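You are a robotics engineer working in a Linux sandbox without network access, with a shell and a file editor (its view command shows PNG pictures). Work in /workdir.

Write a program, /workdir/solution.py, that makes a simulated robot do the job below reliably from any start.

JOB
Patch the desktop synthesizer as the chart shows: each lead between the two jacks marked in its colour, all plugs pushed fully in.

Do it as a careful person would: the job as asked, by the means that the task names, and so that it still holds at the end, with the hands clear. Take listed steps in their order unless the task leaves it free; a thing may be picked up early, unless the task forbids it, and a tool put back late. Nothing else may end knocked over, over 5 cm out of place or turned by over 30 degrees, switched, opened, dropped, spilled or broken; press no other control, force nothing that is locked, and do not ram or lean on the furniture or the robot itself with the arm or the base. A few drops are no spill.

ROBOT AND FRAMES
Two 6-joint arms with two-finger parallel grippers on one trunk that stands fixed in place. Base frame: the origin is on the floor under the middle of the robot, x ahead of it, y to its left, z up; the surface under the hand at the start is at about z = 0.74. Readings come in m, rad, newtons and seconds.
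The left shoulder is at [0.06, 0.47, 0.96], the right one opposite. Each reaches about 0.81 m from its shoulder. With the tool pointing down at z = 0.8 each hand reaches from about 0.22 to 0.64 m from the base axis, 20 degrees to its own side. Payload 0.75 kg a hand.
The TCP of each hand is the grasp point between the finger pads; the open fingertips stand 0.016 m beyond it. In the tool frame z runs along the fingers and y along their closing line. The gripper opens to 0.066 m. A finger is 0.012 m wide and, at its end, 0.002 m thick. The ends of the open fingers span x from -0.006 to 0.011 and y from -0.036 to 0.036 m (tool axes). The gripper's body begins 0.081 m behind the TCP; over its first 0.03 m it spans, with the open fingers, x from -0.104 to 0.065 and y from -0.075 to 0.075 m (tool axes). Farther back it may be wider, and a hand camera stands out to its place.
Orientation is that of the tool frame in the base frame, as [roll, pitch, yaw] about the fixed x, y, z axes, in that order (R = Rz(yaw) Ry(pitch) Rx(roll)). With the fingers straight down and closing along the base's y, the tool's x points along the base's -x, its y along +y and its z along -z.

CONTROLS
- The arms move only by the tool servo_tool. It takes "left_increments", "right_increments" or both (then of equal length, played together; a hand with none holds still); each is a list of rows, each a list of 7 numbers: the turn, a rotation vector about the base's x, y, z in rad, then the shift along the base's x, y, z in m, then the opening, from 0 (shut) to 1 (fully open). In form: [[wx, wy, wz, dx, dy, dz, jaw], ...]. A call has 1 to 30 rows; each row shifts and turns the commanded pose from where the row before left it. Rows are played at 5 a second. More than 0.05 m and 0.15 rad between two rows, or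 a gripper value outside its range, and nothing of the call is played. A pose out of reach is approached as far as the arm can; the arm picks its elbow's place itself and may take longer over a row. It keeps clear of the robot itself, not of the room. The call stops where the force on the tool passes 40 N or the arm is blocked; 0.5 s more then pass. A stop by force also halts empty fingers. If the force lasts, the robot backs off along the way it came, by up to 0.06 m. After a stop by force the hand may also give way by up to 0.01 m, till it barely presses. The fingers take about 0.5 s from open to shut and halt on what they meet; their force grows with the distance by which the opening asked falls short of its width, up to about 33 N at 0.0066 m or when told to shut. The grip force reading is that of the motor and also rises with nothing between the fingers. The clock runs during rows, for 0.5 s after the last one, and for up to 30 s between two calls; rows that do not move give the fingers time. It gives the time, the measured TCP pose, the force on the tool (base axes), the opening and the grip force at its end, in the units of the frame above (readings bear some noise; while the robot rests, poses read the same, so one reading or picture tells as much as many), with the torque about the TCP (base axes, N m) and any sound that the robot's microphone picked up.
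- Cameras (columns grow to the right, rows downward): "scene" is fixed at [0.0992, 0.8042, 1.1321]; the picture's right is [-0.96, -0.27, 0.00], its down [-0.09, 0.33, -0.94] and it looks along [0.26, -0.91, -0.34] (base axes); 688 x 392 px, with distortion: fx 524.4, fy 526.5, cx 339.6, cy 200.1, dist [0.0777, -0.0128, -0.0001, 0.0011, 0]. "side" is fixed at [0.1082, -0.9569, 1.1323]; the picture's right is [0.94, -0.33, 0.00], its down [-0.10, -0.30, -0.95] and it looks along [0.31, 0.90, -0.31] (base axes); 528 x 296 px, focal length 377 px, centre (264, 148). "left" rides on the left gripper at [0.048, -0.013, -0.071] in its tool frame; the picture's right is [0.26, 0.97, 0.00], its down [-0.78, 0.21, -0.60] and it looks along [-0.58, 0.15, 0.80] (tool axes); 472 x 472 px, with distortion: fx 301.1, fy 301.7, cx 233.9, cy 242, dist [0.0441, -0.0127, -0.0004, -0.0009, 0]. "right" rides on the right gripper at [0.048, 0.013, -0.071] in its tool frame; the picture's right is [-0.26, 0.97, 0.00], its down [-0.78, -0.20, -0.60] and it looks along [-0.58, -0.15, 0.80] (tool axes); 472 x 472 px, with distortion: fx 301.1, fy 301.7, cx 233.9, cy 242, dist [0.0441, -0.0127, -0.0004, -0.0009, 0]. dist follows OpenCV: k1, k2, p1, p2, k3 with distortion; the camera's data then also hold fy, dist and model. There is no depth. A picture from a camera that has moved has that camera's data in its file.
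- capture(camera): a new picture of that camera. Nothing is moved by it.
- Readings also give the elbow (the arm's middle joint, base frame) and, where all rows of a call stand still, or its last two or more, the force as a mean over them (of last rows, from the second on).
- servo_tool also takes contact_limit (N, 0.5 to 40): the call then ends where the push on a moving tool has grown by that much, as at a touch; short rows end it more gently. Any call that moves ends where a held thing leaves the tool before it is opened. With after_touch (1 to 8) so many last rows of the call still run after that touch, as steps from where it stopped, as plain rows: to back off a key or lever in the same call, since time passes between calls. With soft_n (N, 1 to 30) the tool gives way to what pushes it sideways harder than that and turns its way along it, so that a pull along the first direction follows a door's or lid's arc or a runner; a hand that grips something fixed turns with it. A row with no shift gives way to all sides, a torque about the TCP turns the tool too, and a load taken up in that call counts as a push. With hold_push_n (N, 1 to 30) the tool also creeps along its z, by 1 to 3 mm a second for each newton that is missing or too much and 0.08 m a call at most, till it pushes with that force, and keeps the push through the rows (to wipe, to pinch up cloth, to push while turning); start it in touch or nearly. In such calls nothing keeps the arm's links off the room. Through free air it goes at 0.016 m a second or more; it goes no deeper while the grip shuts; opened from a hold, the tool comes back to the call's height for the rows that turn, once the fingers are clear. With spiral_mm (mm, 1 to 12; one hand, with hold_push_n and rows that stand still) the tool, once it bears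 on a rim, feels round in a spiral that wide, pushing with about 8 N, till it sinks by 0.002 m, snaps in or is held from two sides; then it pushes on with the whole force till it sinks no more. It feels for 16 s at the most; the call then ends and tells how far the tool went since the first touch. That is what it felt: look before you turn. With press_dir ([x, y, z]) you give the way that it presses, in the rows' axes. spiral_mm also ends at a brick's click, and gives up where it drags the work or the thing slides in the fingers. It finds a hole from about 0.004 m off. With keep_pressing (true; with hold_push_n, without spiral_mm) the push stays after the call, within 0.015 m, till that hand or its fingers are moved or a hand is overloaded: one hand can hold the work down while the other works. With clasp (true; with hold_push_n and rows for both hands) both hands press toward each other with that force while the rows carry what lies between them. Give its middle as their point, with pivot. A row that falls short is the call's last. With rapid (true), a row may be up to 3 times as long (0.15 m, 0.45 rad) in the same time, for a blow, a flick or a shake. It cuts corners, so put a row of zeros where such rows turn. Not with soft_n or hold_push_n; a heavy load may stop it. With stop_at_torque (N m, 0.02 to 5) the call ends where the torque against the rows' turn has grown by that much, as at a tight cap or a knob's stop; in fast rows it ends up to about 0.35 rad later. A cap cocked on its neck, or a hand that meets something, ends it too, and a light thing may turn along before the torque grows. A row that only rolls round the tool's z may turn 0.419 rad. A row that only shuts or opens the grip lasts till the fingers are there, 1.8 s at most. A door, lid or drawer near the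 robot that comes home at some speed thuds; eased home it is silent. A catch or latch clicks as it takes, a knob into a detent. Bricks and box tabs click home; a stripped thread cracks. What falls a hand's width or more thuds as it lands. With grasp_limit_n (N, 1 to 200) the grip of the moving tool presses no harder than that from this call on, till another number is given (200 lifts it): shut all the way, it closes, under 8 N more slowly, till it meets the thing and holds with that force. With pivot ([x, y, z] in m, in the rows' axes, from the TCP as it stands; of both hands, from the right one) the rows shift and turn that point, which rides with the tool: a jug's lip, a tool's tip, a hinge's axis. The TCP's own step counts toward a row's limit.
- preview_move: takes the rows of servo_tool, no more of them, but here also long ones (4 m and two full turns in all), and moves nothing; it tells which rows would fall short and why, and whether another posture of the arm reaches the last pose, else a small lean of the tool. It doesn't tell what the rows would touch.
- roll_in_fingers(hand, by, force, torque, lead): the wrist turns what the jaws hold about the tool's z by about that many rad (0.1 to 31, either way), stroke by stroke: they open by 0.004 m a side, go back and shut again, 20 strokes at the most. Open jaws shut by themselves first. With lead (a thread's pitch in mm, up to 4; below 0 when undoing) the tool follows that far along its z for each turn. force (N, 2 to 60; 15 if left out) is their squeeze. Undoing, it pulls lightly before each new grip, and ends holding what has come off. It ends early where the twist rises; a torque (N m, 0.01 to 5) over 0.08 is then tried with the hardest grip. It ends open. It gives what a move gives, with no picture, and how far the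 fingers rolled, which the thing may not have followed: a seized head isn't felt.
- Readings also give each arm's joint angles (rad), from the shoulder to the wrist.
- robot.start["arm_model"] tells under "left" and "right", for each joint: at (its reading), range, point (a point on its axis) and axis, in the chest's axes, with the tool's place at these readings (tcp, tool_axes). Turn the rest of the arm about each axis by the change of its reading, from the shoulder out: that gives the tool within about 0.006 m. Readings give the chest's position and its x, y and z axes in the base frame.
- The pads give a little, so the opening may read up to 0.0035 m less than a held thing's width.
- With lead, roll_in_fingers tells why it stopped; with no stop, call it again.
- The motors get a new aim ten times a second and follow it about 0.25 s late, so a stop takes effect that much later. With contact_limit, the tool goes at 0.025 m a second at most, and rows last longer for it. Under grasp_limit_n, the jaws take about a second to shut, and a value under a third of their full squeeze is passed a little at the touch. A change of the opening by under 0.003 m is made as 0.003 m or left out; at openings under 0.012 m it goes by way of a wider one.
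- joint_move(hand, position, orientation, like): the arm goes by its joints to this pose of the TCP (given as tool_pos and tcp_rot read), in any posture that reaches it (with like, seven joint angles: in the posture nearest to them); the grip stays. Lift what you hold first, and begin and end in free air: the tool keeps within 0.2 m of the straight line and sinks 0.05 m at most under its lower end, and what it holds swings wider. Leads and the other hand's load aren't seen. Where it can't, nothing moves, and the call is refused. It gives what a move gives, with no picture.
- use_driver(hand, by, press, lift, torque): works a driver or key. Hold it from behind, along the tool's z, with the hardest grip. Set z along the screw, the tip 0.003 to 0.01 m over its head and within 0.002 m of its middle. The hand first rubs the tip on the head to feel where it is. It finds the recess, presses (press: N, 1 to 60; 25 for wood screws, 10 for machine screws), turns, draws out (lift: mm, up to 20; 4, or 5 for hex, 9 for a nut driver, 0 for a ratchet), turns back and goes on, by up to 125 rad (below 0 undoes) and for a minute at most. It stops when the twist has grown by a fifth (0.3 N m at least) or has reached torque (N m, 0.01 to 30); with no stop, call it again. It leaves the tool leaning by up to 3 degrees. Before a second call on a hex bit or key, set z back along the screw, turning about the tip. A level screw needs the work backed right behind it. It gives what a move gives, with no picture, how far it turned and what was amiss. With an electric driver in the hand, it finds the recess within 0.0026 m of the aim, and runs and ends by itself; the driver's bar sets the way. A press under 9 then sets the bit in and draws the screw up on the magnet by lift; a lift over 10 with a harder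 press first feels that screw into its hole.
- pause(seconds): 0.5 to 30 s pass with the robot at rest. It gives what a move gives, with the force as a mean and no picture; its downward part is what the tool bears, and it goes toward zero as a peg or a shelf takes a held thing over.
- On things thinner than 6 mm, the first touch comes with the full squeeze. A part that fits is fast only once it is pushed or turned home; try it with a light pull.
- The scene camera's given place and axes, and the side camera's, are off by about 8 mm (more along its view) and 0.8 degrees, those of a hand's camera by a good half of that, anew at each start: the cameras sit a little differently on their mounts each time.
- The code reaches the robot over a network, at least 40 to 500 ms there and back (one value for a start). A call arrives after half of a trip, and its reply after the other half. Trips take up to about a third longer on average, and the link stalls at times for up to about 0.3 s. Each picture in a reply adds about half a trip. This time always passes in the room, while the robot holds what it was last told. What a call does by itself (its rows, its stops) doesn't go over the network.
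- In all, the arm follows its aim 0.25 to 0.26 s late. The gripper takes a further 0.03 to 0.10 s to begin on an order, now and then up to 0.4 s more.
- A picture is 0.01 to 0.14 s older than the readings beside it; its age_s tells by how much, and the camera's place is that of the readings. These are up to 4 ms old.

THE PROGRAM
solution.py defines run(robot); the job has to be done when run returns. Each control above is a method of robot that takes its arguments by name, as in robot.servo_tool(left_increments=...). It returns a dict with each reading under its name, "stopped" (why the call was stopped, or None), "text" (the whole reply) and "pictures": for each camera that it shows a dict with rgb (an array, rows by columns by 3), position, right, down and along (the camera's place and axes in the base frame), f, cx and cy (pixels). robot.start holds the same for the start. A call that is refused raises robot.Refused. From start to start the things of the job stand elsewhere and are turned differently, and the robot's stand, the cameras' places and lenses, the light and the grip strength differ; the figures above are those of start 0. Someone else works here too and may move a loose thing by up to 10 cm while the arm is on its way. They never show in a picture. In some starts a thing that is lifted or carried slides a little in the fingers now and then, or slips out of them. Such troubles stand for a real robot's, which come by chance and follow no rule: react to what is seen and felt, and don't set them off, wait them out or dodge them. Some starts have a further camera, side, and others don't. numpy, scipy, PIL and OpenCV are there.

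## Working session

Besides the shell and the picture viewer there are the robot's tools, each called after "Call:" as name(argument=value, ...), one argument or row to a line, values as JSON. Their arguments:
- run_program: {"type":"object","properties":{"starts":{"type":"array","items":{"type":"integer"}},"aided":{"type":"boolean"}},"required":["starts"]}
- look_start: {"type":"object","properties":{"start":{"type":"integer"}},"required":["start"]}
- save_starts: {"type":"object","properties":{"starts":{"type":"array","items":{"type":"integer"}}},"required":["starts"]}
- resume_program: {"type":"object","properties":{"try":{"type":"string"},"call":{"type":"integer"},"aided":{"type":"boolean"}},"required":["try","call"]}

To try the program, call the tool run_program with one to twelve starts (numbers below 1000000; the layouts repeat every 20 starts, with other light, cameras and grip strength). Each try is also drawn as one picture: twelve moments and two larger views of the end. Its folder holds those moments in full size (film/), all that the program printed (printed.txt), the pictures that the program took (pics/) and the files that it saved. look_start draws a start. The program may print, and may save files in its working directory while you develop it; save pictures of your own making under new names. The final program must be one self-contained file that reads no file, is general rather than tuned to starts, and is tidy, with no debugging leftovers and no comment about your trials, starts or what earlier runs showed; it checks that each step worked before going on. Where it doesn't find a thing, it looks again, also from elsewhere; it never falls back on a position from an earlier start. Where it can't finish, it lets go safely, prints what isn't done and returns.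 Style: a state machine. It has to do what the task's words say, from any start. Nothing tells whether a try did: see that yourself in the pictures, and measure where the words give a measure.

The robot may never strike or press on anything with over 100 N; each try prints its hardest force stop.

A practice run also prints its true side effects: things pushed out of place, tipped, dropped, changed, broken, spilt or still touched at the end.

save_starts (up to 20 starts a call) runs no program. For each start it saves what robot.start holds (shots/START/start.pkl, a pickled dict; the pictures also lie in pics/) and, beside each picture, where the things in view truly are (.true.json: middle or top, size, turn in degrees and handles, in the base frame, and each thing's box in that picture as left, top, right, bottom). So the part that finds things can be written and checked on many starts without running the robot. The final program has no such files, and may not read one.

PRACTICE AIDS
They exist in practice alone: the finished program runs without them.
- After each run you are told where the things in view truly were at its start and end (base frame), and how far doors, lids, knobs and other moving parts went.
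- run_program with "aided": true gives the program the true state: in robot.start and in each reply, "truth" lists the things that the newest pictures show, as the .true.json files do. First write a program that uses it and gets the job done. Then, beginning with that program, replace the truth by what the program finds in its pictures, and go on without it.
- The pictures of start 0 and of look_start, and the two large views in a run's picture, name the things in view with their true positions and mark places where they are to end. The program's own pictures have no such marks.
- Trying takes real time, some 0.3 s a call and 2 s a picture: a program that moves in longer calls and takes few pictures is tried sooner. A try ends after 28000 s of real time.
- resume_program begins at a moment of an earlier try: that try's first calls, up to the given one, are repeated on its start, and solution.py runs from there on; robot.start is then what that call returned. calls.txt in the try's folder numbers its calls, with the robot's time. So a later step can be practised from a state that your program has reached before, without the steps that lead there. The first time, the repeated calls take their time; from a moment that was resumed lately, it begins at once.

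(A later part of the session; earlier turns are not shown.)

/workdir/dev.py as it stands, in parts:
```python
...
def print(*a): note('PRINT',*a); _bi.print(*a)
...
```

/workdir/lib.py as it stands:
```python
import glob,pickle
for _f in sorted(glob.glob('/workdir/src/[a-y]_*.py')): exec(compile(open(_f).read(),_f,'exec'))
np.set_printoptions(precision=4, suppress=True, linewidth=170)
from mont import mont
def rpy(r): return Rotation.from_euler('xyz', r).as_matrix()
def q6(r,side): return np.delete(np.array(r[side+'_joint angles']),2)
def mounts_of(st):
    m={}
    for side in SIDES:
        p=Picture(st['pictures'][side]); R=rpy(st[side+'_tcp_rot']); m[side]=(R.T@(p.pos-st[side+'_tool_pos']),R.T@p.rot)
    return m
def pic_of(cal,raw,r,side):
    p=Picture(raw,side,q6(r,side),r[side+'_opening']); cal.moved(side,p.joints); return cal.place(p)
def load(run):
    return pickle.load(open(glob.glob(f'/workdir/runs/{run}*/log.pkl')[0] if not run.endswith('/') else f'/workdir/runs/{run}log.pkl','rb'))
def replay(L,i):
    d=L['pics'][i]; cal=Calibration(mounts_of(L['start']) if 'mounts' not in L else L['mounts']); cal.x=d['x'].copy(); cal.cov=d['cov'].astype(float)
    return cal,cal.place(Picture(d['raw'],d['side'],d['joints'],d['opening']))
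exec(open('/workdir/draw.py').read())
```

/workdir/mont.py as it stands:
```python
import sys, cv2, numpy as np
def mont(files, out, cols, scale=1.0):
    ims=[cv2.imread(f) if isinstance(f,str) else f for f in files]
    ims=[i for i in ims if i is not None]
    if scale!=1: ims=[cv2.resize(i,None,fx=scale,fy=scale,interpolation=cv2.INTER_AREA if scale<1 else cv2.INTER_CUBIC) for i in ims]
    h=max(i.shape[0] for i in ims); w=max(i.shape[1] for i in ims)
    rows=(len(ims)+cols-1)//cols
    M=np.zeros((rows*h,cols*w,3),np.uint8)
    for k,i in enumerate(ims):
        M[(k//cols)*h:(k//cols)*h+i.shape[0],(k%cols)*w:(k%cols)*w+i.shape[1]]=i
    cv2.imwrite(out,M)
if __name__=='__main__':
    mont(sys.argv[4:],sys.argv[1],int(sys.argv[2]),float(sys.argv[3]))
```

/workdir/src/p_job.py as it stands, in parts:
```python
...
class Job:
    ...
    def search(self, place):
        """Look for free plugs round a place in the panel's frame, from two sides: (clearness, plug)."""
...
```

View /workdir/v/a.png

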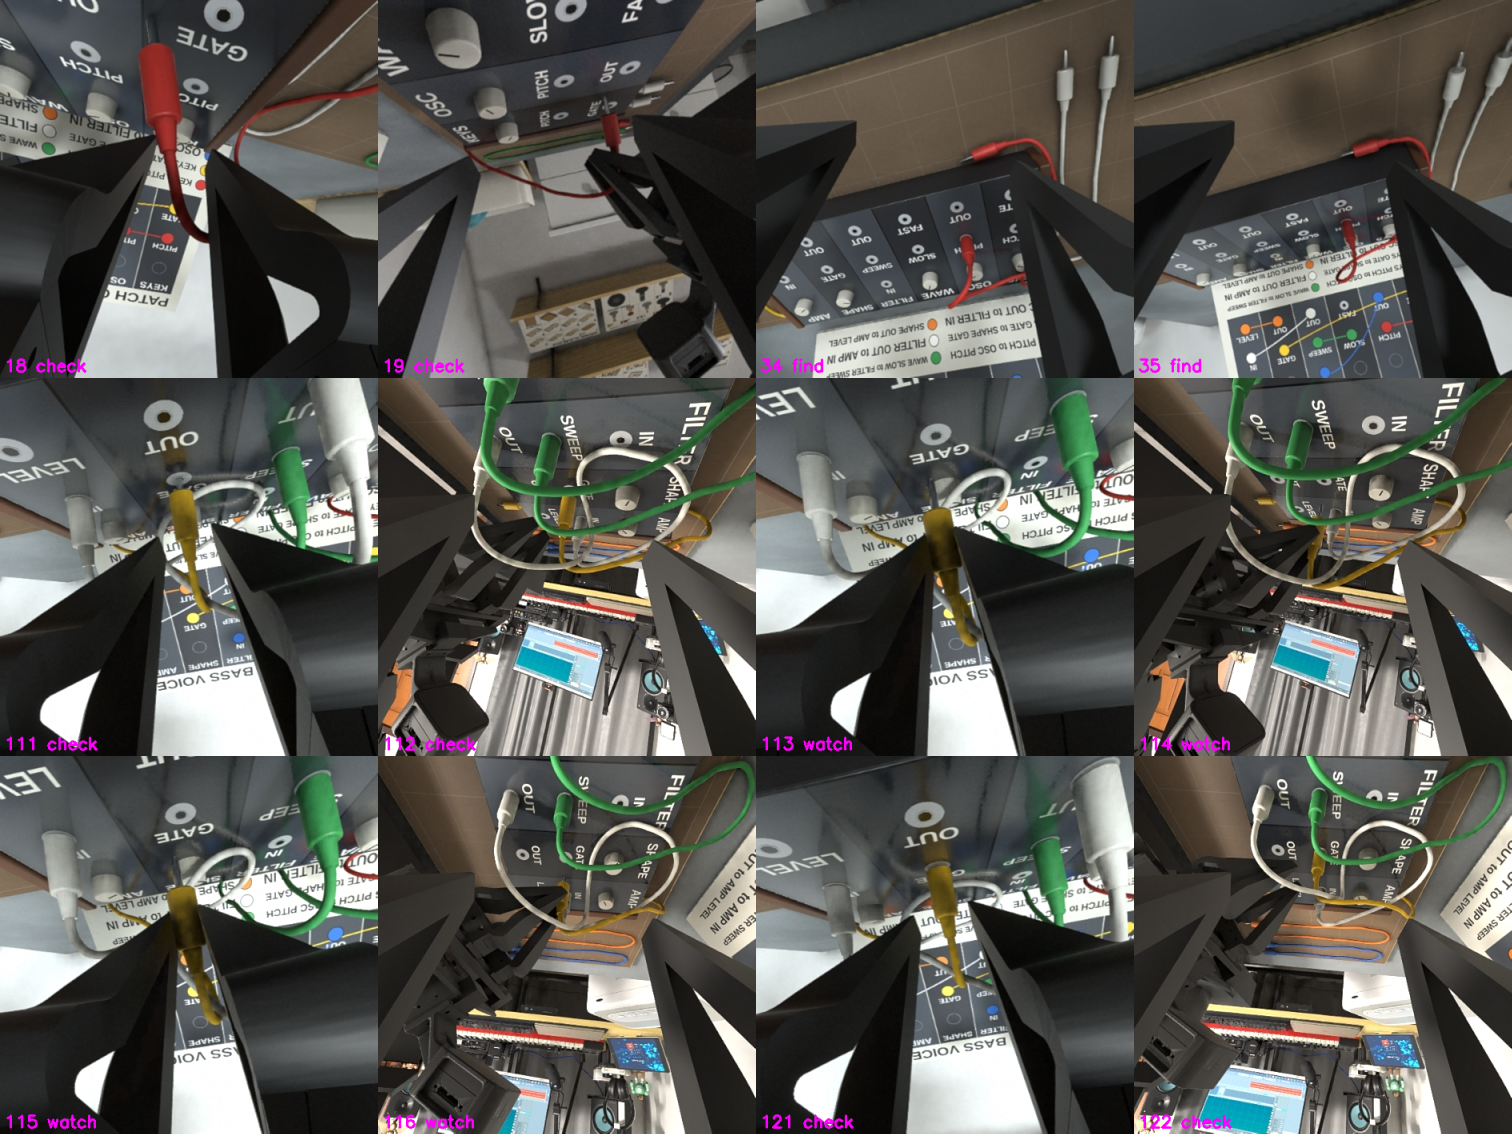

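```bash
cd /workdir; cat src/f_plugs.py; sed -n 1,60p src/a_geom.py; cat src/b_cam.py
```

```text
# --------------------------------------------------------------------------
# Seeing the plugs
# --------------------------------------------------------------------------

HUES = {"red": (3, 8), "orange": (24, 8), "yellow": (51, 13), "green": (131, 30), "blue": (218, 30)}  # middle and range
COLOURS = [*HUES, "white"]

Plug = namedtuple("Plug", "colour middle axis")
# A plug along its axis, from the barrel's middle toward the pin.
BARREL_RADIUS, BARREL_HALF = 0.006, 0.0112
PIN_RADIUS, PIN_TIP = 0.00175, 0.0257
LYING_Z = MAT_Z + BARREL_RADIUS
HOME_DEPTH = PIN_TIP - BARREL_HALF  # of the pin's tip under the panel


def colour_share(picture, colour):
    """How much each pixel looks like a lead of this colour, from 0 to 1."""
    smooth = picture.smooth
    high, low = smooth.max(axis=2), smooth.min(axis=2)
    saturation = (high - low) / (high + 10)
    if colour == "white":
        ground = cv2.medianBlur(np.uint8(low), 91) + 5.0
        return np.clip((low / ground - 1.3) / 0.4, 0, 1) * np.clip((0.42 - saturation) / 0.12, 0, 1)
    hue = cv2.cvtColor(smooth, cv2.COLOR_RGB2HSV)[..., 0]
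    middle, span = HUES[colour]
    beyond, warm = np.abs((hue - middle + 180) % 360 - 180) - span, middle < 90
    match = np.clip(1 - beyond / (5 if warm else 20), 0, 1)
    return match * np.clip((saturation - (0.38 if warm else 0.2)) / 0.25, 0, 1)


def plug_pattern(step):
    """Points round a lying plug, x toward its pin, weighted by whether they should have its colour."""
    grid = plane_grid(np.zeros(3), 0.024, 0.011, step).reshape(-1, 3)
    x, y = grid[:, 0], np.abs(grid[:, 1])
    barrel = (np.abs(x) < BARREL_HALF) & (y < BARREL_RADIUS)
    sleeve = (x <= -BARREL_HALF) & (y < 0.003)
    flank = ((y > BARREL_RADIUS + 0.001) & (x < BARREL_HALF)) | ((x < -0.014) & (y > 0.005))
    front = (x > BARREL_HALF + 0.001) & (x < 0.02) & (y < BARREL_RADIUS)
    weights = sum(weight * part / part.sum() for weight, part in ((0.75, barrel), (0.25, sleeve), (-0.6, flank), (-0.4, front)))
    return grid[weights != 0], weights[weights != 0]


def find_lying_plugs(picture, colour, centre, half, z=LYING_Z):
    """Plugs of a colour that lie at a height near a place: (score, middle, axis), the clearest first."""
    step = 0.001
    points = plane_grid(np.array([centre[0], centre[1], z]), half, half, step)
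    flat, seen = picture.flattened(colour_share(picture, colour) * ~finger_mask(picture), points)
    flat = flat * seen
    thick = cv2.distanceTransform((flat > 0.5).astype(np.uint8), cv2.DIST_L2, 3)
    count, labels, stats, middles = cv2.connectedComponentsWithStats((thick > 4).astype(np.uint8))
    pattern, weights = plug_pattern(0.0015)
    found = []
    for label in range(1, count):
        if stats[label, cv2.CC_STAT_AREA] > 500:
            continue
        best = (0.0, middles[label][::-1], 0.0)
        for angles, reach, stride in ((np.arange(0, 6.28, 0.2), 6, 3), (np.arange(-0.15, 0.16, 0.05), 2, 1)):
            shifts = best[1] + np.mgrid[-reach:reach + 1:stride, -reach:reach + 1:stride].reshape(2, -1).T
            for angle in best[2] + angles:
                where = shifts[:, None] + (pattern @ rot_z(angle).T)[:, :2] / step
                scores = map_coordinates(flat, where.transpose(2, 0, 1), order=1) @ weights
                if scores.max() > best[0]:
                    best = (scores.max(), shifts[scores.argmax()], angle)
        if best[0] > 0.5:
            found.append((best[0], points[0, 0] + step * np.append(best[1], 0), heading(best[2])))
    return sorted(found, key=lambda plug: -plug[0])


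# Where a plug's outline is sampled: along the flanks of sleeve, barrel and pin, and round the barrel's rims.
FLANK_LEVELS = np.concatenate([np.linspace(-0.0215, -0.015, 5), np.linspace(-0.0095, 0.0095, 12), np.linspace(0.016, 0.023, 5)])
FLANK_RADII = np.concatenate([np.linspace(0.0028, 0.0036, 5), np.full(12, BARREL_RADIUS - 0.0001), np.full(5, PIN_RADIUS)])
RIM_ANGLES = np.concatenate([np.linspace(0.5, 1.15, 4), np.pi - np.linspace(0.5, 1.15, 4)])


def plug_outline(middles, axes, eye):
    """For each of many poses of a plug: points on its outline, and the way the outline runs there."""
    middles, axes = middles[:, None], axes[:, None]
    height = ((eye - middles) * axes).sum(axis=2, keepdims=True)
    toward = unit(eye - middles - height * axes)
    side = np.cross(axes, toward)
    points = [middles + FLANK_LEVELS[:, None] * axes + sign * FLANK_RADII[:, None] * side for sign in (1, -1)]
    runs = [np.broadcast_to(axes, flank.shape) for flank in points]
    cos, sin = np.cos(RIM_ANGLES)[:, None], np.sin(RIM_ANGLES)[:, None]
    for level in (BARREL_HALF, -BARREL_HALF):
        bulge = toward * np.sign((level - height) * level)
        points.append(middles + level * axes + BARREL_RADIUS * (cos * side + sin * bulge))
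        runs.append(cos * bulge - sin * side)
    return np.concatenate(points, axis=1), np.concatenate(runs, axis=1)


def edge_field(picture, holder=None):
    """The edges of a picture, bright or dark alike, as complex numbers with twice their direction.

    The hand's own fingers are left out, and the nearer finger of the hand that took the picture holder.
    """
    slope = cv2.Sobel(picture.smooth, -1, 1, 0, scale=1 / 8) + 1j * cv2.Sobel(picture.smooth, -1, 0, 1, scale=1 / 8)
    field = (slope * slope).sum(axis=2) / (cv2.GaussianBlur((np.abs(slope) ** 2).sum(axis=2), (0, 0), 1.5) + 1.6 ** 2)
    hidden = np.uint8(finger_mask(picture))
    if holder is not None:
        points = finger_points(holder.opening)
        nearer = points[points[:, 1] * ((picture.pos - holder.tool_pos) @ holder.tool_rot)[1] > 0]
        outline = cv2.convexHull(np.int32(np.round(picture.pixels(placed(nearer, (holder.tool_pos, holder.tool_rot))))))
        cv2.polylines(cv2.fillConvexPoly(hidden, outline, 1), [outline], True, 1, 2)
    return field * (hidden == 0)


class View:
    """A picture to match plugs against, whose poses are given in some frame."""

    def __init__(self, picture, frame=(np.zeros(3), np.eye(3)), holder=None):
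        self.picture, self.frame, self.edges = picture, frame, edge_field(picture, holder)

    def match(self, middles, axes):
        """About how many points of each pose's outline lie on an edge that runs their way."""
        points, runs = plug_outline(placed(middles, self.frame), axes @ self.frame[1].T, self.picture.pos)
        pixels = self.picture.pixels(points)
        along = unit(self.picture.pixels(points + 1e-4 * runs) - pixels + 1e-9)
        edges = map_coordinates(self.edges, [pixels[..., 1], pixels[..., 0]], order=1)
        return -(edges * (along[..., 0] - 1j * along[..., 1]) ** 2).real.sum(axis=1)


def climb(merit, trials, scatter):
    """The parameters of the greatest merit, sought round the best of these trials."""
    random = np.random.default_rng(0)
    for shrink in 0.6 ** np.arange(7):
        best = trials[np.argsort(-merit(trials))[:25]]
        spread = np.cov(best.T) + np.diag((shrink * np.array(scatter)) ** 2)
        trials = np.vstack([best, random.multivariate_normal(best[0], spread, 200)])
    return trials[[merit(trials).argmax()]]


def grid_of(*ranges):
    return np.array(list(itertools.product(*ranges)), float)


def fit_held_plug(views, grip, swing_seen=None):
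    """Middle and axis, in tool axes, of the plug that was taken with a grip; the views are in the tool's frame."""
    meant = np.array([grip.swing, grip.at, 0.0, 0.0])
    swivel = 0.5 if grip.at > BARREL_HALF else 0.2      # its cable turns a plug that is held by the pin more easily

    def poses(x):
        swing, at, deeper, across = x.T[..., None]
        axes = np.sin(swing) * [1, 0, 0] + np.cos(swing) * [0, 0, 1]
        return PAD - at * axes + deeper * np.cross([0, 1, 0], axes) + across * [0, 1, 0], axes

    def merit(x):
        unusual = (((x - meant) / [swivel, 0.005, 0.003, 0.0005]) ** 2).sum(axis=1)
        if swing_seen is not None:
            unusual += np.minimum(((x[:, 0] - swing_seen) / 0.015) ** 2, 16)
        return sum(view.match(*poses(x)) for view in views) - 0.5 * unusual

    trials = meant + grid_of(swivel * np.linspace(-2.4, 2.4, round(80 * swivel) + 1), np.arange(-0.0088, 0.0089, 0.0008),
                             np.arange(-0.006, 0.0061, 0.001), [0])
    return poses(climb(merit, trials, (0.02, 0.0003, 0.0003, 0.0003)))


def fit_lying_plug(views, middle, axis):
    """Middle and axis of a free plug that the first view shows about here, pointing either way.

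    With a second view, its height and slope are found too; with one, they are kept.
    """
    sight = unit(middle - views[0].picture.pos)
    across = unit(np.cross(sight, axis))
    moves = np.array([np.cross(across, sight), across, sight / -sight[2]])

    def poses(x):
        yaw, dip = x.T[3:, :, None]
        return middle + x[:, :3] @ moves, unit(np.cos(dip) * (np.cos(yaw) * axis + np.sin(yaw) * across) + np.sin(dip) * sight)

    def merit_in(chosen):
        def merit(x):
            middles, axes = poses(x)
            aloft = np.minimum(((middles[:, 2] - LYING_Z) / 0.003) ** 2, 8)
            sloping = np.minimum((axes[:, 2] / 0.04) ** 2, 10) + (axes[:, 2] / 0.3) ** 2
            return sum(view.match(middles, axes) for view in chosen) - 0.5 * (aloft + sloping)
        return merit

    turns = np.concatenate([np.linspace(-0.12, 0.12, 5) + way for way in (0, np.pi)])
    trials = grid_of(np.arange(-0.004, 0.0041, 0.0008), np.arange(-0.0024, 0.0025, 0.0006), [0], turns, [0])
    best = climb(merit_in(views[:1]), trials, (0.0004, 0.0003, 0, 0.02, 0))
    if len(views) > 1:
        drops = middle[2] - np.arange(MAT_Z - 0.006, PANEL_Z + 0.045, 0.0015)
        trials = best + grid_of((-0.001, 0, 0.001), [0], drops, [0], np.arange(-0.9, 0.91, 0.1))
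        best = climb(merit_in(views), trials, (0.0004, 0.0003, 0.001, 0.02, 0.05))
    return poses(best)


def standing_plug(views, colour, ring):
    """The plug that stands in a jack, home or not, and how clearly each view shows it."""

    def poses(x):
        return ring + x, np.broadcast_to(-UP, x.shape)

    def merit(x):
        return sum(view.match(*poses(x)) for view in views) - 0.5 * ((x[:, :2] / 0.0005) ** 2).sum(axis=1)

    aside = (-0.0006, 0, 0.0006)
    fit = poses(climb(merit, grid_of(aside, aside, np.arange(BARREL_HALF - 0.001, PIN_TIP, 0.0005)), (0.0002,) * 3))
    return Plug(colour, fit[0][0], -UP), [view.match(*fit)[0] for view in views]


def cable_at(pictures, ring):
    """The way to push a cable that all these pictures show lying on or against a jack; None if there is none."""
    circle = np.array([heading(angle) for angle in np.linspace(0, 2 * np.pi, 48, endpoint=False)])
    for colour in COLOURS:
        radii, height = ((0.0082,), 0.0007) if colour == "white" else ((0.004, 0.006, 0.0078), 0.002)
        offsets = np.vstack([radius * circle for radius in radii])
        shares = [picture.sample(colour_share(picture, colour), picture.pixels(ring + offsets + height * UP)) for picture in pictures]
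        covered = offsets[np.min(shares, axis=0) > 0.5, :2]
        if len(covered) >= 4 * len(radii):
            across = np.linalg.eigh(np.cov(covered.T))[1][:, 0]
            return np.append(across if across @ covered.mean(axis=0) > 0 else -across, 0.0)
    return None
"""Patch the desktop synthesizer as its chart shows."""

import itertools
from collections import Counter, namedtuple
from contextlib import suppress

import cv2
import numpy as np
from scipy.linalg import block_diag
from scipy.ndimage import map_coordinates
from scipy.spatial.distance import cdist
from scipy.spatial.transform import Rotation

# --------------------------------------------------------------------------
# Shapes of the things (metres)
# --------------------------------------------------------------------------

SIDES = ("left", "right")
OTHER = {"left": "right", "right": "left"}
INWARD = {"left": -1.0, "right": 1.0}   # the way along y from a shoulder to the middle
UP = np.array([0.0, 0.0, 1.0])

MAT_Z = 0.749
PANEL_Z = 0.7915
# Jacks and knobs as (column, row): columns count from the left, rows from the back.
JACKS = [(column, row) for column in range(6) for row in (1, 2)] + [(3, 0)]
KNOBS = [(column, 0) for column in range(6) if column != 3]
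COLUMN_PITCH, ROW_PITCH = 0.052, 0.042
RING_RADIUS = 0.0064
HOLE_RADIUS = 0.002


def grid_place(spot):
    """Place of a jack or knob in the panel's frame (x to the back, y to the left)."""
    column, row = spot
    return np.array([(1 - row) * ROW_PITCH, (2.5 - column) * COLUMN_PITCH, 0.0])


# --------------------------------------------------------------------------
# Geometry and kinematics
# --------------------------------------------------------------------------

def rot_x(angle):
    c, s = np.cos(angle), np.sin(angle)
    return np.array([[1, 0, 0], [0, c, -s], [0, s, c]])


def rot_y(angle):
    c, s = np.cos(angle), np.sin(angle)
    return np.array([[c, 0, s], [0, 1, 0], [-s, 0, c]])


def rot_z(angle):
    c, s = np.cos(angle), np.sin(angle)
    return np.array([[c, -s, 0], [s, c, 0], [0, 0, 1]])


def turn(vector):
    return Rotation.from_rotvec(vector).as_matrix()


# --------------------------------------------------------------------------
# Pictures
# --------------------------------------------------------------------------

class Picture:
    """A picture with its camera; pos and rot hold the best known pose of the camera."""

    def __init__(self, raw, side=None, joints=None, opening=None):
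        self.side, self.joints, self.opening = side, joints, opening
        self.rgb = np.asarray(raw["rgb"], np.float32)
        self.grey = self.rgb.mean(axis=2)
        self.smooth = cv2.GaussianBlur(self.rgb, (0, 0), 0.7)
        self.focal = np.array([raw["f"], raw.get("fy", raw["f"])])
        self.centre = np.array([raw["cx"], raw["cy"]])
        self.dist = np.array(raw.get("dist", np.zeros(5)), float)
        left, _, right = np.linalg.svd(np.column_stack([raw["right"], raw["down"], raw["along"]]))
        self.read_pos, self.read_rot = np.array(raw["position"], float), left @ right
        self.pos, self.rot = self.read_pos, self.read_rot

    def pixels(self, points, pose=None):
        """Where points appear; those behind the camera land far outside the picture."""
        pos, rot = pose or (self.pos, self.rot)
        local = (np.asarray(points, float) - pos) @ rot
        depth = np.maximum(local[..., 2], 1e-4)
        x, y = local[..., 0] / depth, local[..., 1] / depth
        k1, k2, p1, p2, k3 = self.dist
        r2 = np.minimum(x * x + y * y, 2.0)
        radial = 1 + r2 * (k1 + r2 * (k2 + r2 * k3))
        bent = np.stack([x * radial + 2 * p1 * x * y + p2 * (r2 + 2 * x * x),
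                         y * radial + 2 * p2 * x * y + p1 * (r2 + 2 * y * y)], axis=-1)
        return np.where(local[..., 2:] > 1e-3, bent * self.focal + self.centre, -1e4)

    def rays(self, pixels):
        matrix = np.array([[self.focal[0], 0, self.centre[0]], [0, self.focal[1], self.centre[1]], [0, 0, 1]])
        flat = cv2.undistortPoints(np.array(pixels, float).reshape(-1, 1, 2), matrix, self.dist)[:, 0]
        return unit(np.column_stack([flat, np.ones(len(flat))])) @ self.rot.T

    def on_level(self, pixels, z):
        rays = self.rays(pixels)
        return self.pos + rays * ((z - self.pos[2]) / rays[:, 2:])

    def inside(self, pixels, margin=2):
        limit = np.array(self.grey.shape[::-1]) - 1 - margin
        return np.all((pixels >= margin) & (pixels <= limit), axis=-1)

    def sample(self, image, pixels):
        where = [pixels[..., 1], pixels[..., 0]]
        if image.ndim == 2:
            return map_coordinates(image, where, order=1, mode="nearest")
        return np.stack([map_coordinates(image[..., k], where, order=1, mode="nearest") for k in range(3)], axis=-1)

    def flattened(self, image, points):
        """The image seen at a grid of points, and which of them lie within the picture."""
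        pixels = self.pixels(points).astype(np.float32)
        return cv2.remap(image, pixels, None, cv2.INTER_LINEAR, borderMode=cv2.BORDER_REPLICATE), self.inside(pixels)


def plane_grid(centre, half_x, half_y, step, axes=np.eye(3)):
    """Points of a plane; the first index runs along its x, the second along its y."""
    xs = np.arange(-round(half_x / step), round(half_x / step) + 1) * step
    ys = np.arange(-round(half_y / step), round(half_y / step) + 1) * step
    return centre + xs[:, None, None] * axes[:, 0] + ys[None, :, None] * axes[:, 1]


def peak_offset(before, at, after):
    """Offset of a parabola's top from the middle one of three samples."""
    return np.clip(0.5 * (before - after) / np.minimum(before - 2 * at + after, -1e-9), -0.5, 0.5)


def strongest(profiles):
    """Fractional index and height of each row's largest value."""
    rows = np.arange(len(profiles))
    best = np.clip(profiles.argmax(axis=1), 1, profiles.shape[1] - 2)
    height = profiles[rows, best]
    return best + peak_offset(profiles[rows, best - 1], height, profiles[rows, best + 1]), height


def robust_fit(residuals, prior, covariance, start=None, rounds=6):
    """Most likely parameters and their covariance; residuals come in units of their noise."""
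    x = np.array(prior if start is None else start, float)
    information = np.linalg.inv(covariance)
    for _ in range(rounds):
        r = residuals(x)
        slopes = np.column_stack([(residuals(x + 1e-6 * e) - r) / 1e-6 for e in np.eye(len(x))])
        weights = 1 / (1 + (r / 2.5) ** 2)
        total = information + slopes.T @ (weights[:, None] * slopes)
        x = x - np.linalg.solve(total, slopes.T @ (weights * r) + information @ (x - prior))
    return x, np.linalg.inv(total)
```

```bash
cd /workdir; python3 - <<'E'
from lib import *
L=load('026_start40/'); I=[i for i,p in enumerate(L['pics']) if p['tag']=='inspect']; print(I)
mont([np.ascontiguousarray(L['pics'][i]['raw']['rgb'][:,:,::-1]) for i in I],'v/a.png',2,1.5)
E
```

```text
[228, 229, 230, 231]
```

View /workdir/v/a.png

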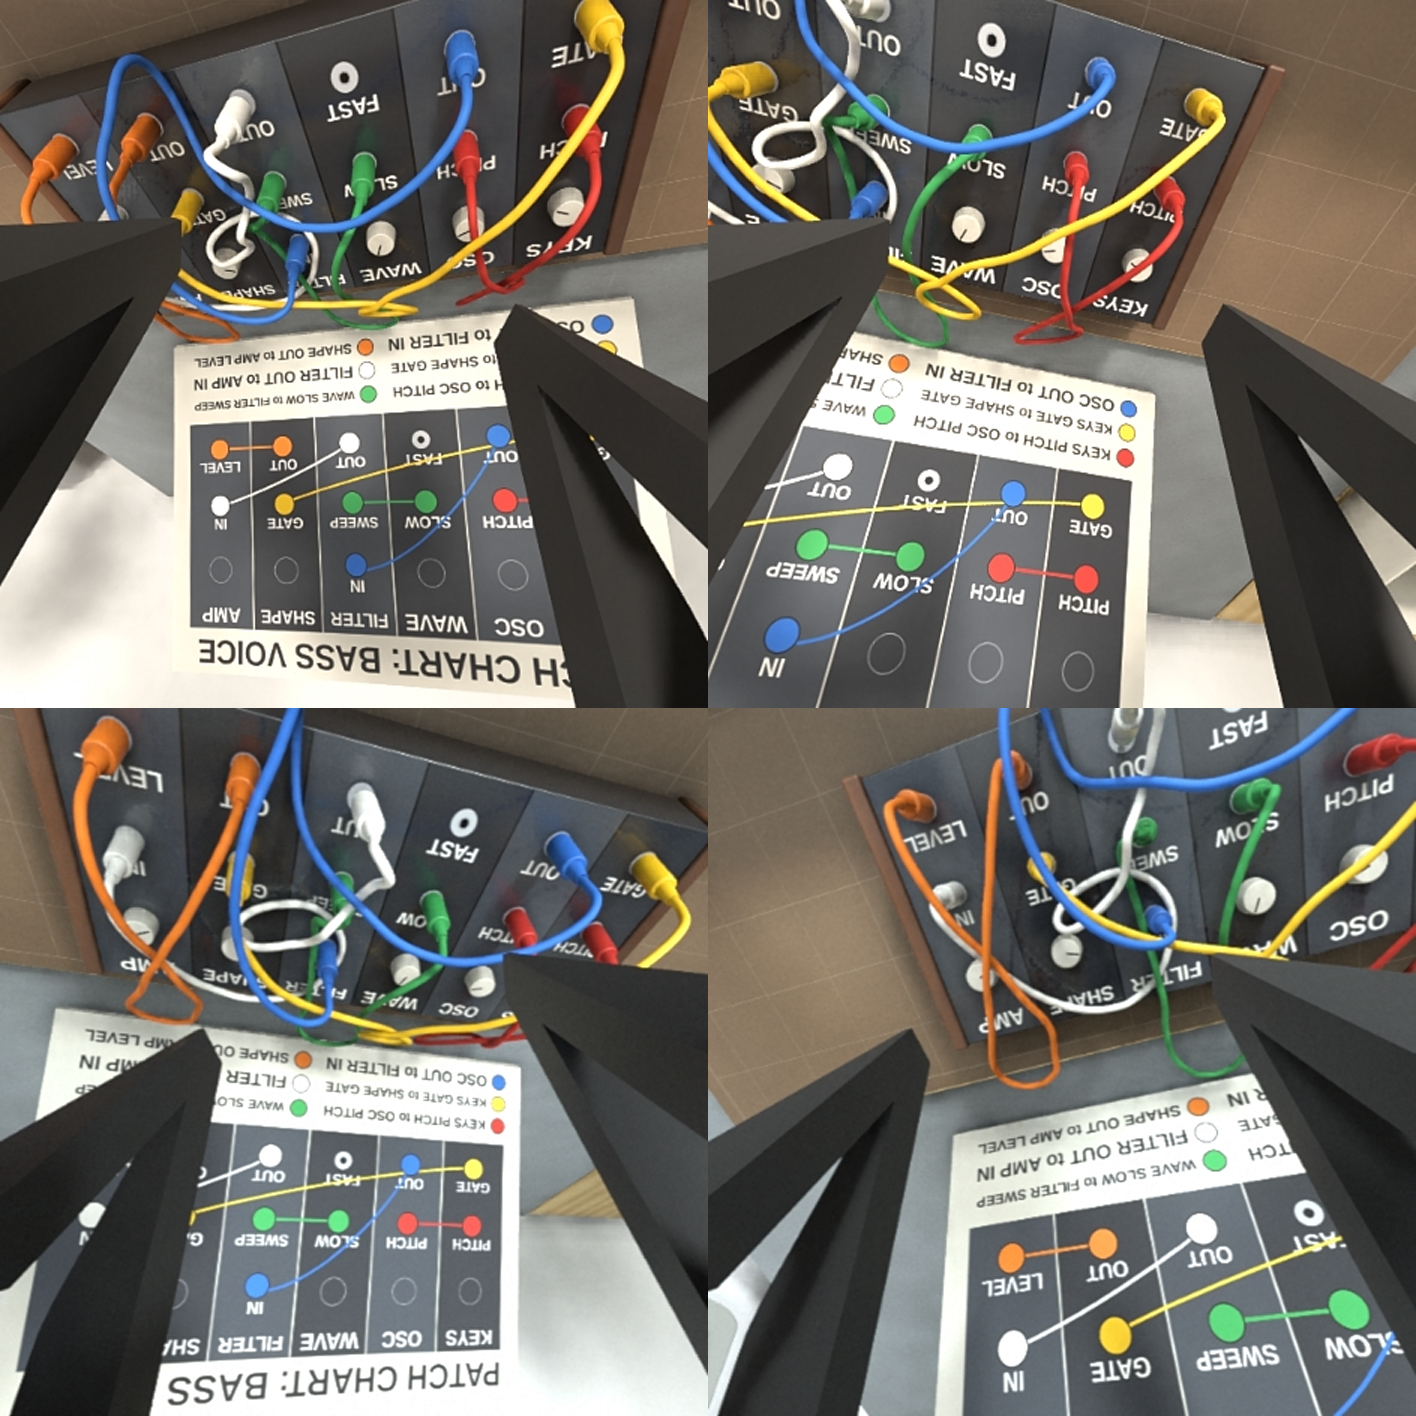

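```bash
cd /workdir; cat > t64.py <<'E'
from lib import *
import glob
F={}
for d in sorted(glob.glob('runs/023*/'))+sorted(glob.glob('runs/024*/')):
    L=pickle.load(open(d+'log.pkl','rb')); S=L['states']; starts=[s['call'] for s in S]
    for k,(n,kw,r) in enumerate(L['calls']):
        if n!='servo_tool': continue
        name=S[np.searchsorted(starts,k,'right')-1]['name']
        if name in('land','press','draw_out'): continue
        side='left' if 'left_increments' in kw else 'right'
        f=np.array(r[side+'_ft_force']); F.setdefault(name,[]).append([np.linalg.norm(f),f[2]])
        if np.linalg.norm(f)>19 : print(d[5:-1],k+1,name,f,len(kw[side+'_increments']))
for n,v in F.items(): v=np.array(v); print(n,len(v),np.percentile(v[:,0],[50,90,99,100]).round(0),np.percentile(v[:,1],[50,90,99,100]).round(0))
E
python3 t64.py | tail -50; cat src/g_chart.py; sed -n 60,153p src/a_geom.py | grep -n "^def \|^[A-Z_]* ="
```

```text
023_start26 15 survey [16.4 10.8  0.1] 15
023_start26 303 pick [-15.9  -4.2  15.6] 6
023_start26 648 watch [ 12.2 -15.1   2. ] 10
023_start27 249 pick [-13.1  -5.9  14.1] 6
023_start32 249 pick [-9.3  1.8 17. ] 2
023_start32 478 take_over [ 8.7 -2.9 26. ] 30
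023_start36 543 watch [ 15.  -15.2   1.2] 7
024_start41 494 watch [ 12.6 -16.6   3.3] 10
024_start43 251 pick [-11.4  -6.6  14.6] 6
024_start46 496 watch [ 12.8 -16.2   2.9] 10
024_start46 579 watch [ 14.  -13.6   1.4] 7
024_start50 521 watch [ 13.7 -14.   -0.9] 8
024_start51 243 pick [-11.9  -1.2  16.1] 6
024_start51 244 pick [-10.8   2.2  16.4] 2
024_start53 6 survey [ 14.  -14.7   1.1] 9
024_start53 459 watch [ 14.4 -14.    3.3] 10
024_start53 493 find [ 6.8 21.2 -0.8] 15
survey 241 [ 6. 14. 18. 20.] [2. 3. 4. 4.]
study_chart 45 [13. 16. 18. 18.] [-4.  3.  4.  5.]
find 719 [ 4.  7. 12. 22.] [2. 4. 4. 4.]
pick 1540 [ 7. 10. 17. 23.] [ 3.  5. 11. 17.]
carry 433 [ 3.  4. 10. 11.] [3. 3. 4. 4.]
watch 398 [ 4. 13. 20. 21.] [2. 3. 4. 4.]
line_up 863 [ 7. 10. 12. 14.] [3. 4. 4. 6.]
release 849 [ 6. 11. 14. 16.] [-1.  2.  3.  3.]
offer 84 [ 7.  9. 11. 11.] [1. 3. 3. 4.]
take_over 894 [ 7. 11. 14. 28.] [ 1.  3.  4. 26.]
sweep 59 [ 9. 11. 13. 14.] [3. 4. 5. 6.]
inspect 137 [ 9. 16. 18. 18.] [-1.  2.  3.  3.]
finish 25 [6. 7. 7. 7.] [2. 3. 4. 4.]
recover 11 [10. 16. 16. 16.] [-1.  1.  1.  2.]
lay 18 [ 6. 11. 12. 12.] [3. 3. 3. 3.]
let_go 2 [ 9. 14. 15. 15.] [-1. -0. -0. -0.]


# --------------------------------------------------------------------------
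# Reading the chart
# --------------------------------------------------------------------------

# The chart leans back behind the synthesizer; its drawing of the panel, in the panel's frame.
CHART_MIDDLE, CHART_SLOPE = np.array([0.255, 0.0, 0.089]), 1.04
CHART_SCALE = 1.23


def find_discs(picture, points):
    """Coloured discs on a dark ground, in a plane given as a millimetre grid: (colour, place)."""
    radius = np.hypot(*np.mgrid[-15:16, -15:16])
    disc, around = np.uint8(radius <= 6), np.float32(np.abs(radius - 13.5) <= 1)
    around /= around.sum()
    grey, seen = picture.flattened(picture.grey, points)
    if not seen.any():
        return []
    paper = np.percentile(grey[seen], 90)
    dark = cv2.filter2D(np.float32(seen & (grey < 0.6 * paper)), -1, around) > 0.6
    found = []
    for colour in COLOURS:
        share = picture.flattened(colour_share(picture, colour), points)[0] * seen
        if colour == "white":
            share = share * (grey > 0.7 * paper)
        inner = cv2.erode(share, disc)
        marked = dark & (inner > 0.5) & (inner - cv2.filter2D(share, -1, around) > 0.25)
        middles = cv2.connectedComponentsWithStats(marked.astype(np.uint8))[3][1:]
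        found += [(colour, 0.001 * middle[::-1]) for middle in middles]
    return found


def read_chart(calibration, picture):
    """The colour of each jack whose mark a picture shows; empty unless the marks fit the jacks in one way only."""
    points = plane_grid(calibration.from_panel(CHART_MIDDLE), 0.2, 0.32, 0.001, rot_z(calibration.yaw) @ rot_y(-CHART_SLOPE))
    discs = find_discs(picture, points)
    places = np.array([place for _, place in discs])
    grid = np.array([grid_place(jack)[:2] for jack in JACKS])
    design = np.column_stack([grid, np.ones(len(grid))])
    readings = set()
    for scale, place, anchor in itertools.product(CHART_SCALE * np.array([1.0, 0.85, 1.15]), places, grid):
        expected = place + scale * (grid - anchor)
        for tolerance in (0.018, 0.012, 0.006):
            gaps = np.linalg.norm(expected[:, None] - places[None], axis=2)
            hit, disc = gaps.min(axis=1) < tolerance, gaps.argmin(axis=1)
            if hit.sum() < 7:
                break
            expected = design @ np.linalg.lstsq(design[hit], places[disc[hit]], rcond=None)[0]
        else:
            readings.add(tuple((JACKS[k], discs[disc[k]][0]) for k in np.flatnonzero(hit)))
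    best, rival = (sorted(readings, key=len, reverse=True) + [(), ()])[:2]
    return dict(best) if len(best) >= 10 and len(best) > len(rival) else {}
3:def turn_between(start, end):
8:def unit(vector):
13:def wrap(angle):
17:def heading(azimuth):
21:def leaning(azimuth, lean):
26:UPPER_ARM = np.array([0.05955, 0.0, 0.3])
27:FOREARM = 0.3
28:HAND = 0.1997
29:WRIST_RANGE = 0.12, 0.6     # from the shoulder; with a straighter elbow, friction would read as a great force
30:WRIST_TO_TOOL = np.array([[0.0, 0.0, 1.0], [0.0, 1.0, 0.0], [-1.0, 0.0, 0.0]])
33:def shoulder(side):
37:def links(side, q):
52:def forward(side, q):
57:def inverse(side, pos, rot):
74:def hinges(side, q):
82:def downward_torques(side, q, point):
88:def gravity_torques(side, q):
```

```bash
cd /workdir; rm -rf src_026; cp -r src src_026; cat ed.py; python3 - <<'E'
import re,glob
# ring counts at the first look over a jack, by number of plugs seated
from collections import Counter
C=Counter()
for f in glob.glob('/workdir/runs/02[346]*/out.txt'):
    if '026_start45' in f: continue
    n=0; st=None
    for l in open(f):
        m=re.search(r'#\d+ (\w+)',l)
        if m: st=m[1]; n+=st=='release'
        m=re.search(r'meas (\d+)[+-](\d+)[+-]',l)
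        if m and st=='watch': C[n,min(int(m[1])+int(m[2]),3)]+=1
for n in range(14): print(n,[C[n,k] for k in range(4)])
E
```

```text
def sub(f,a,b,n=1):
    f='/workdir/'+f; s=open(f).read(); assert s.count(a)>=1,(f,a); open(f,'w').write(s.replace(a,b) if n==0 else s.replace(a,b,n))
def cut(f,a,b,new):
    f='/workdir/'+f; s=open(f).read(); i=s.index(a); j=s.index(b,i) if b else len(s); open(f,'w').write(s[:i]+new+s[j:])
0 [0, 0, 0, 29]
1 [0, 0, 0, 30]
2 [0, 0, 0, 41]
3 [0, 0, 0, 31]
4 [0, 0, 1, 44]
5 [0, 0, 1, 37]
6 [0, 0, 2, 38]
7 [0, 9, 15, 29]
8 [0, 0, 3, 29]
9 [0, 10, 14, 56]
10 [0, 3, 10, 19]
11 [0, 13, 24, 4]
12 [0, 3, 2, 1]
13 [1, 3, 2, 1]
```

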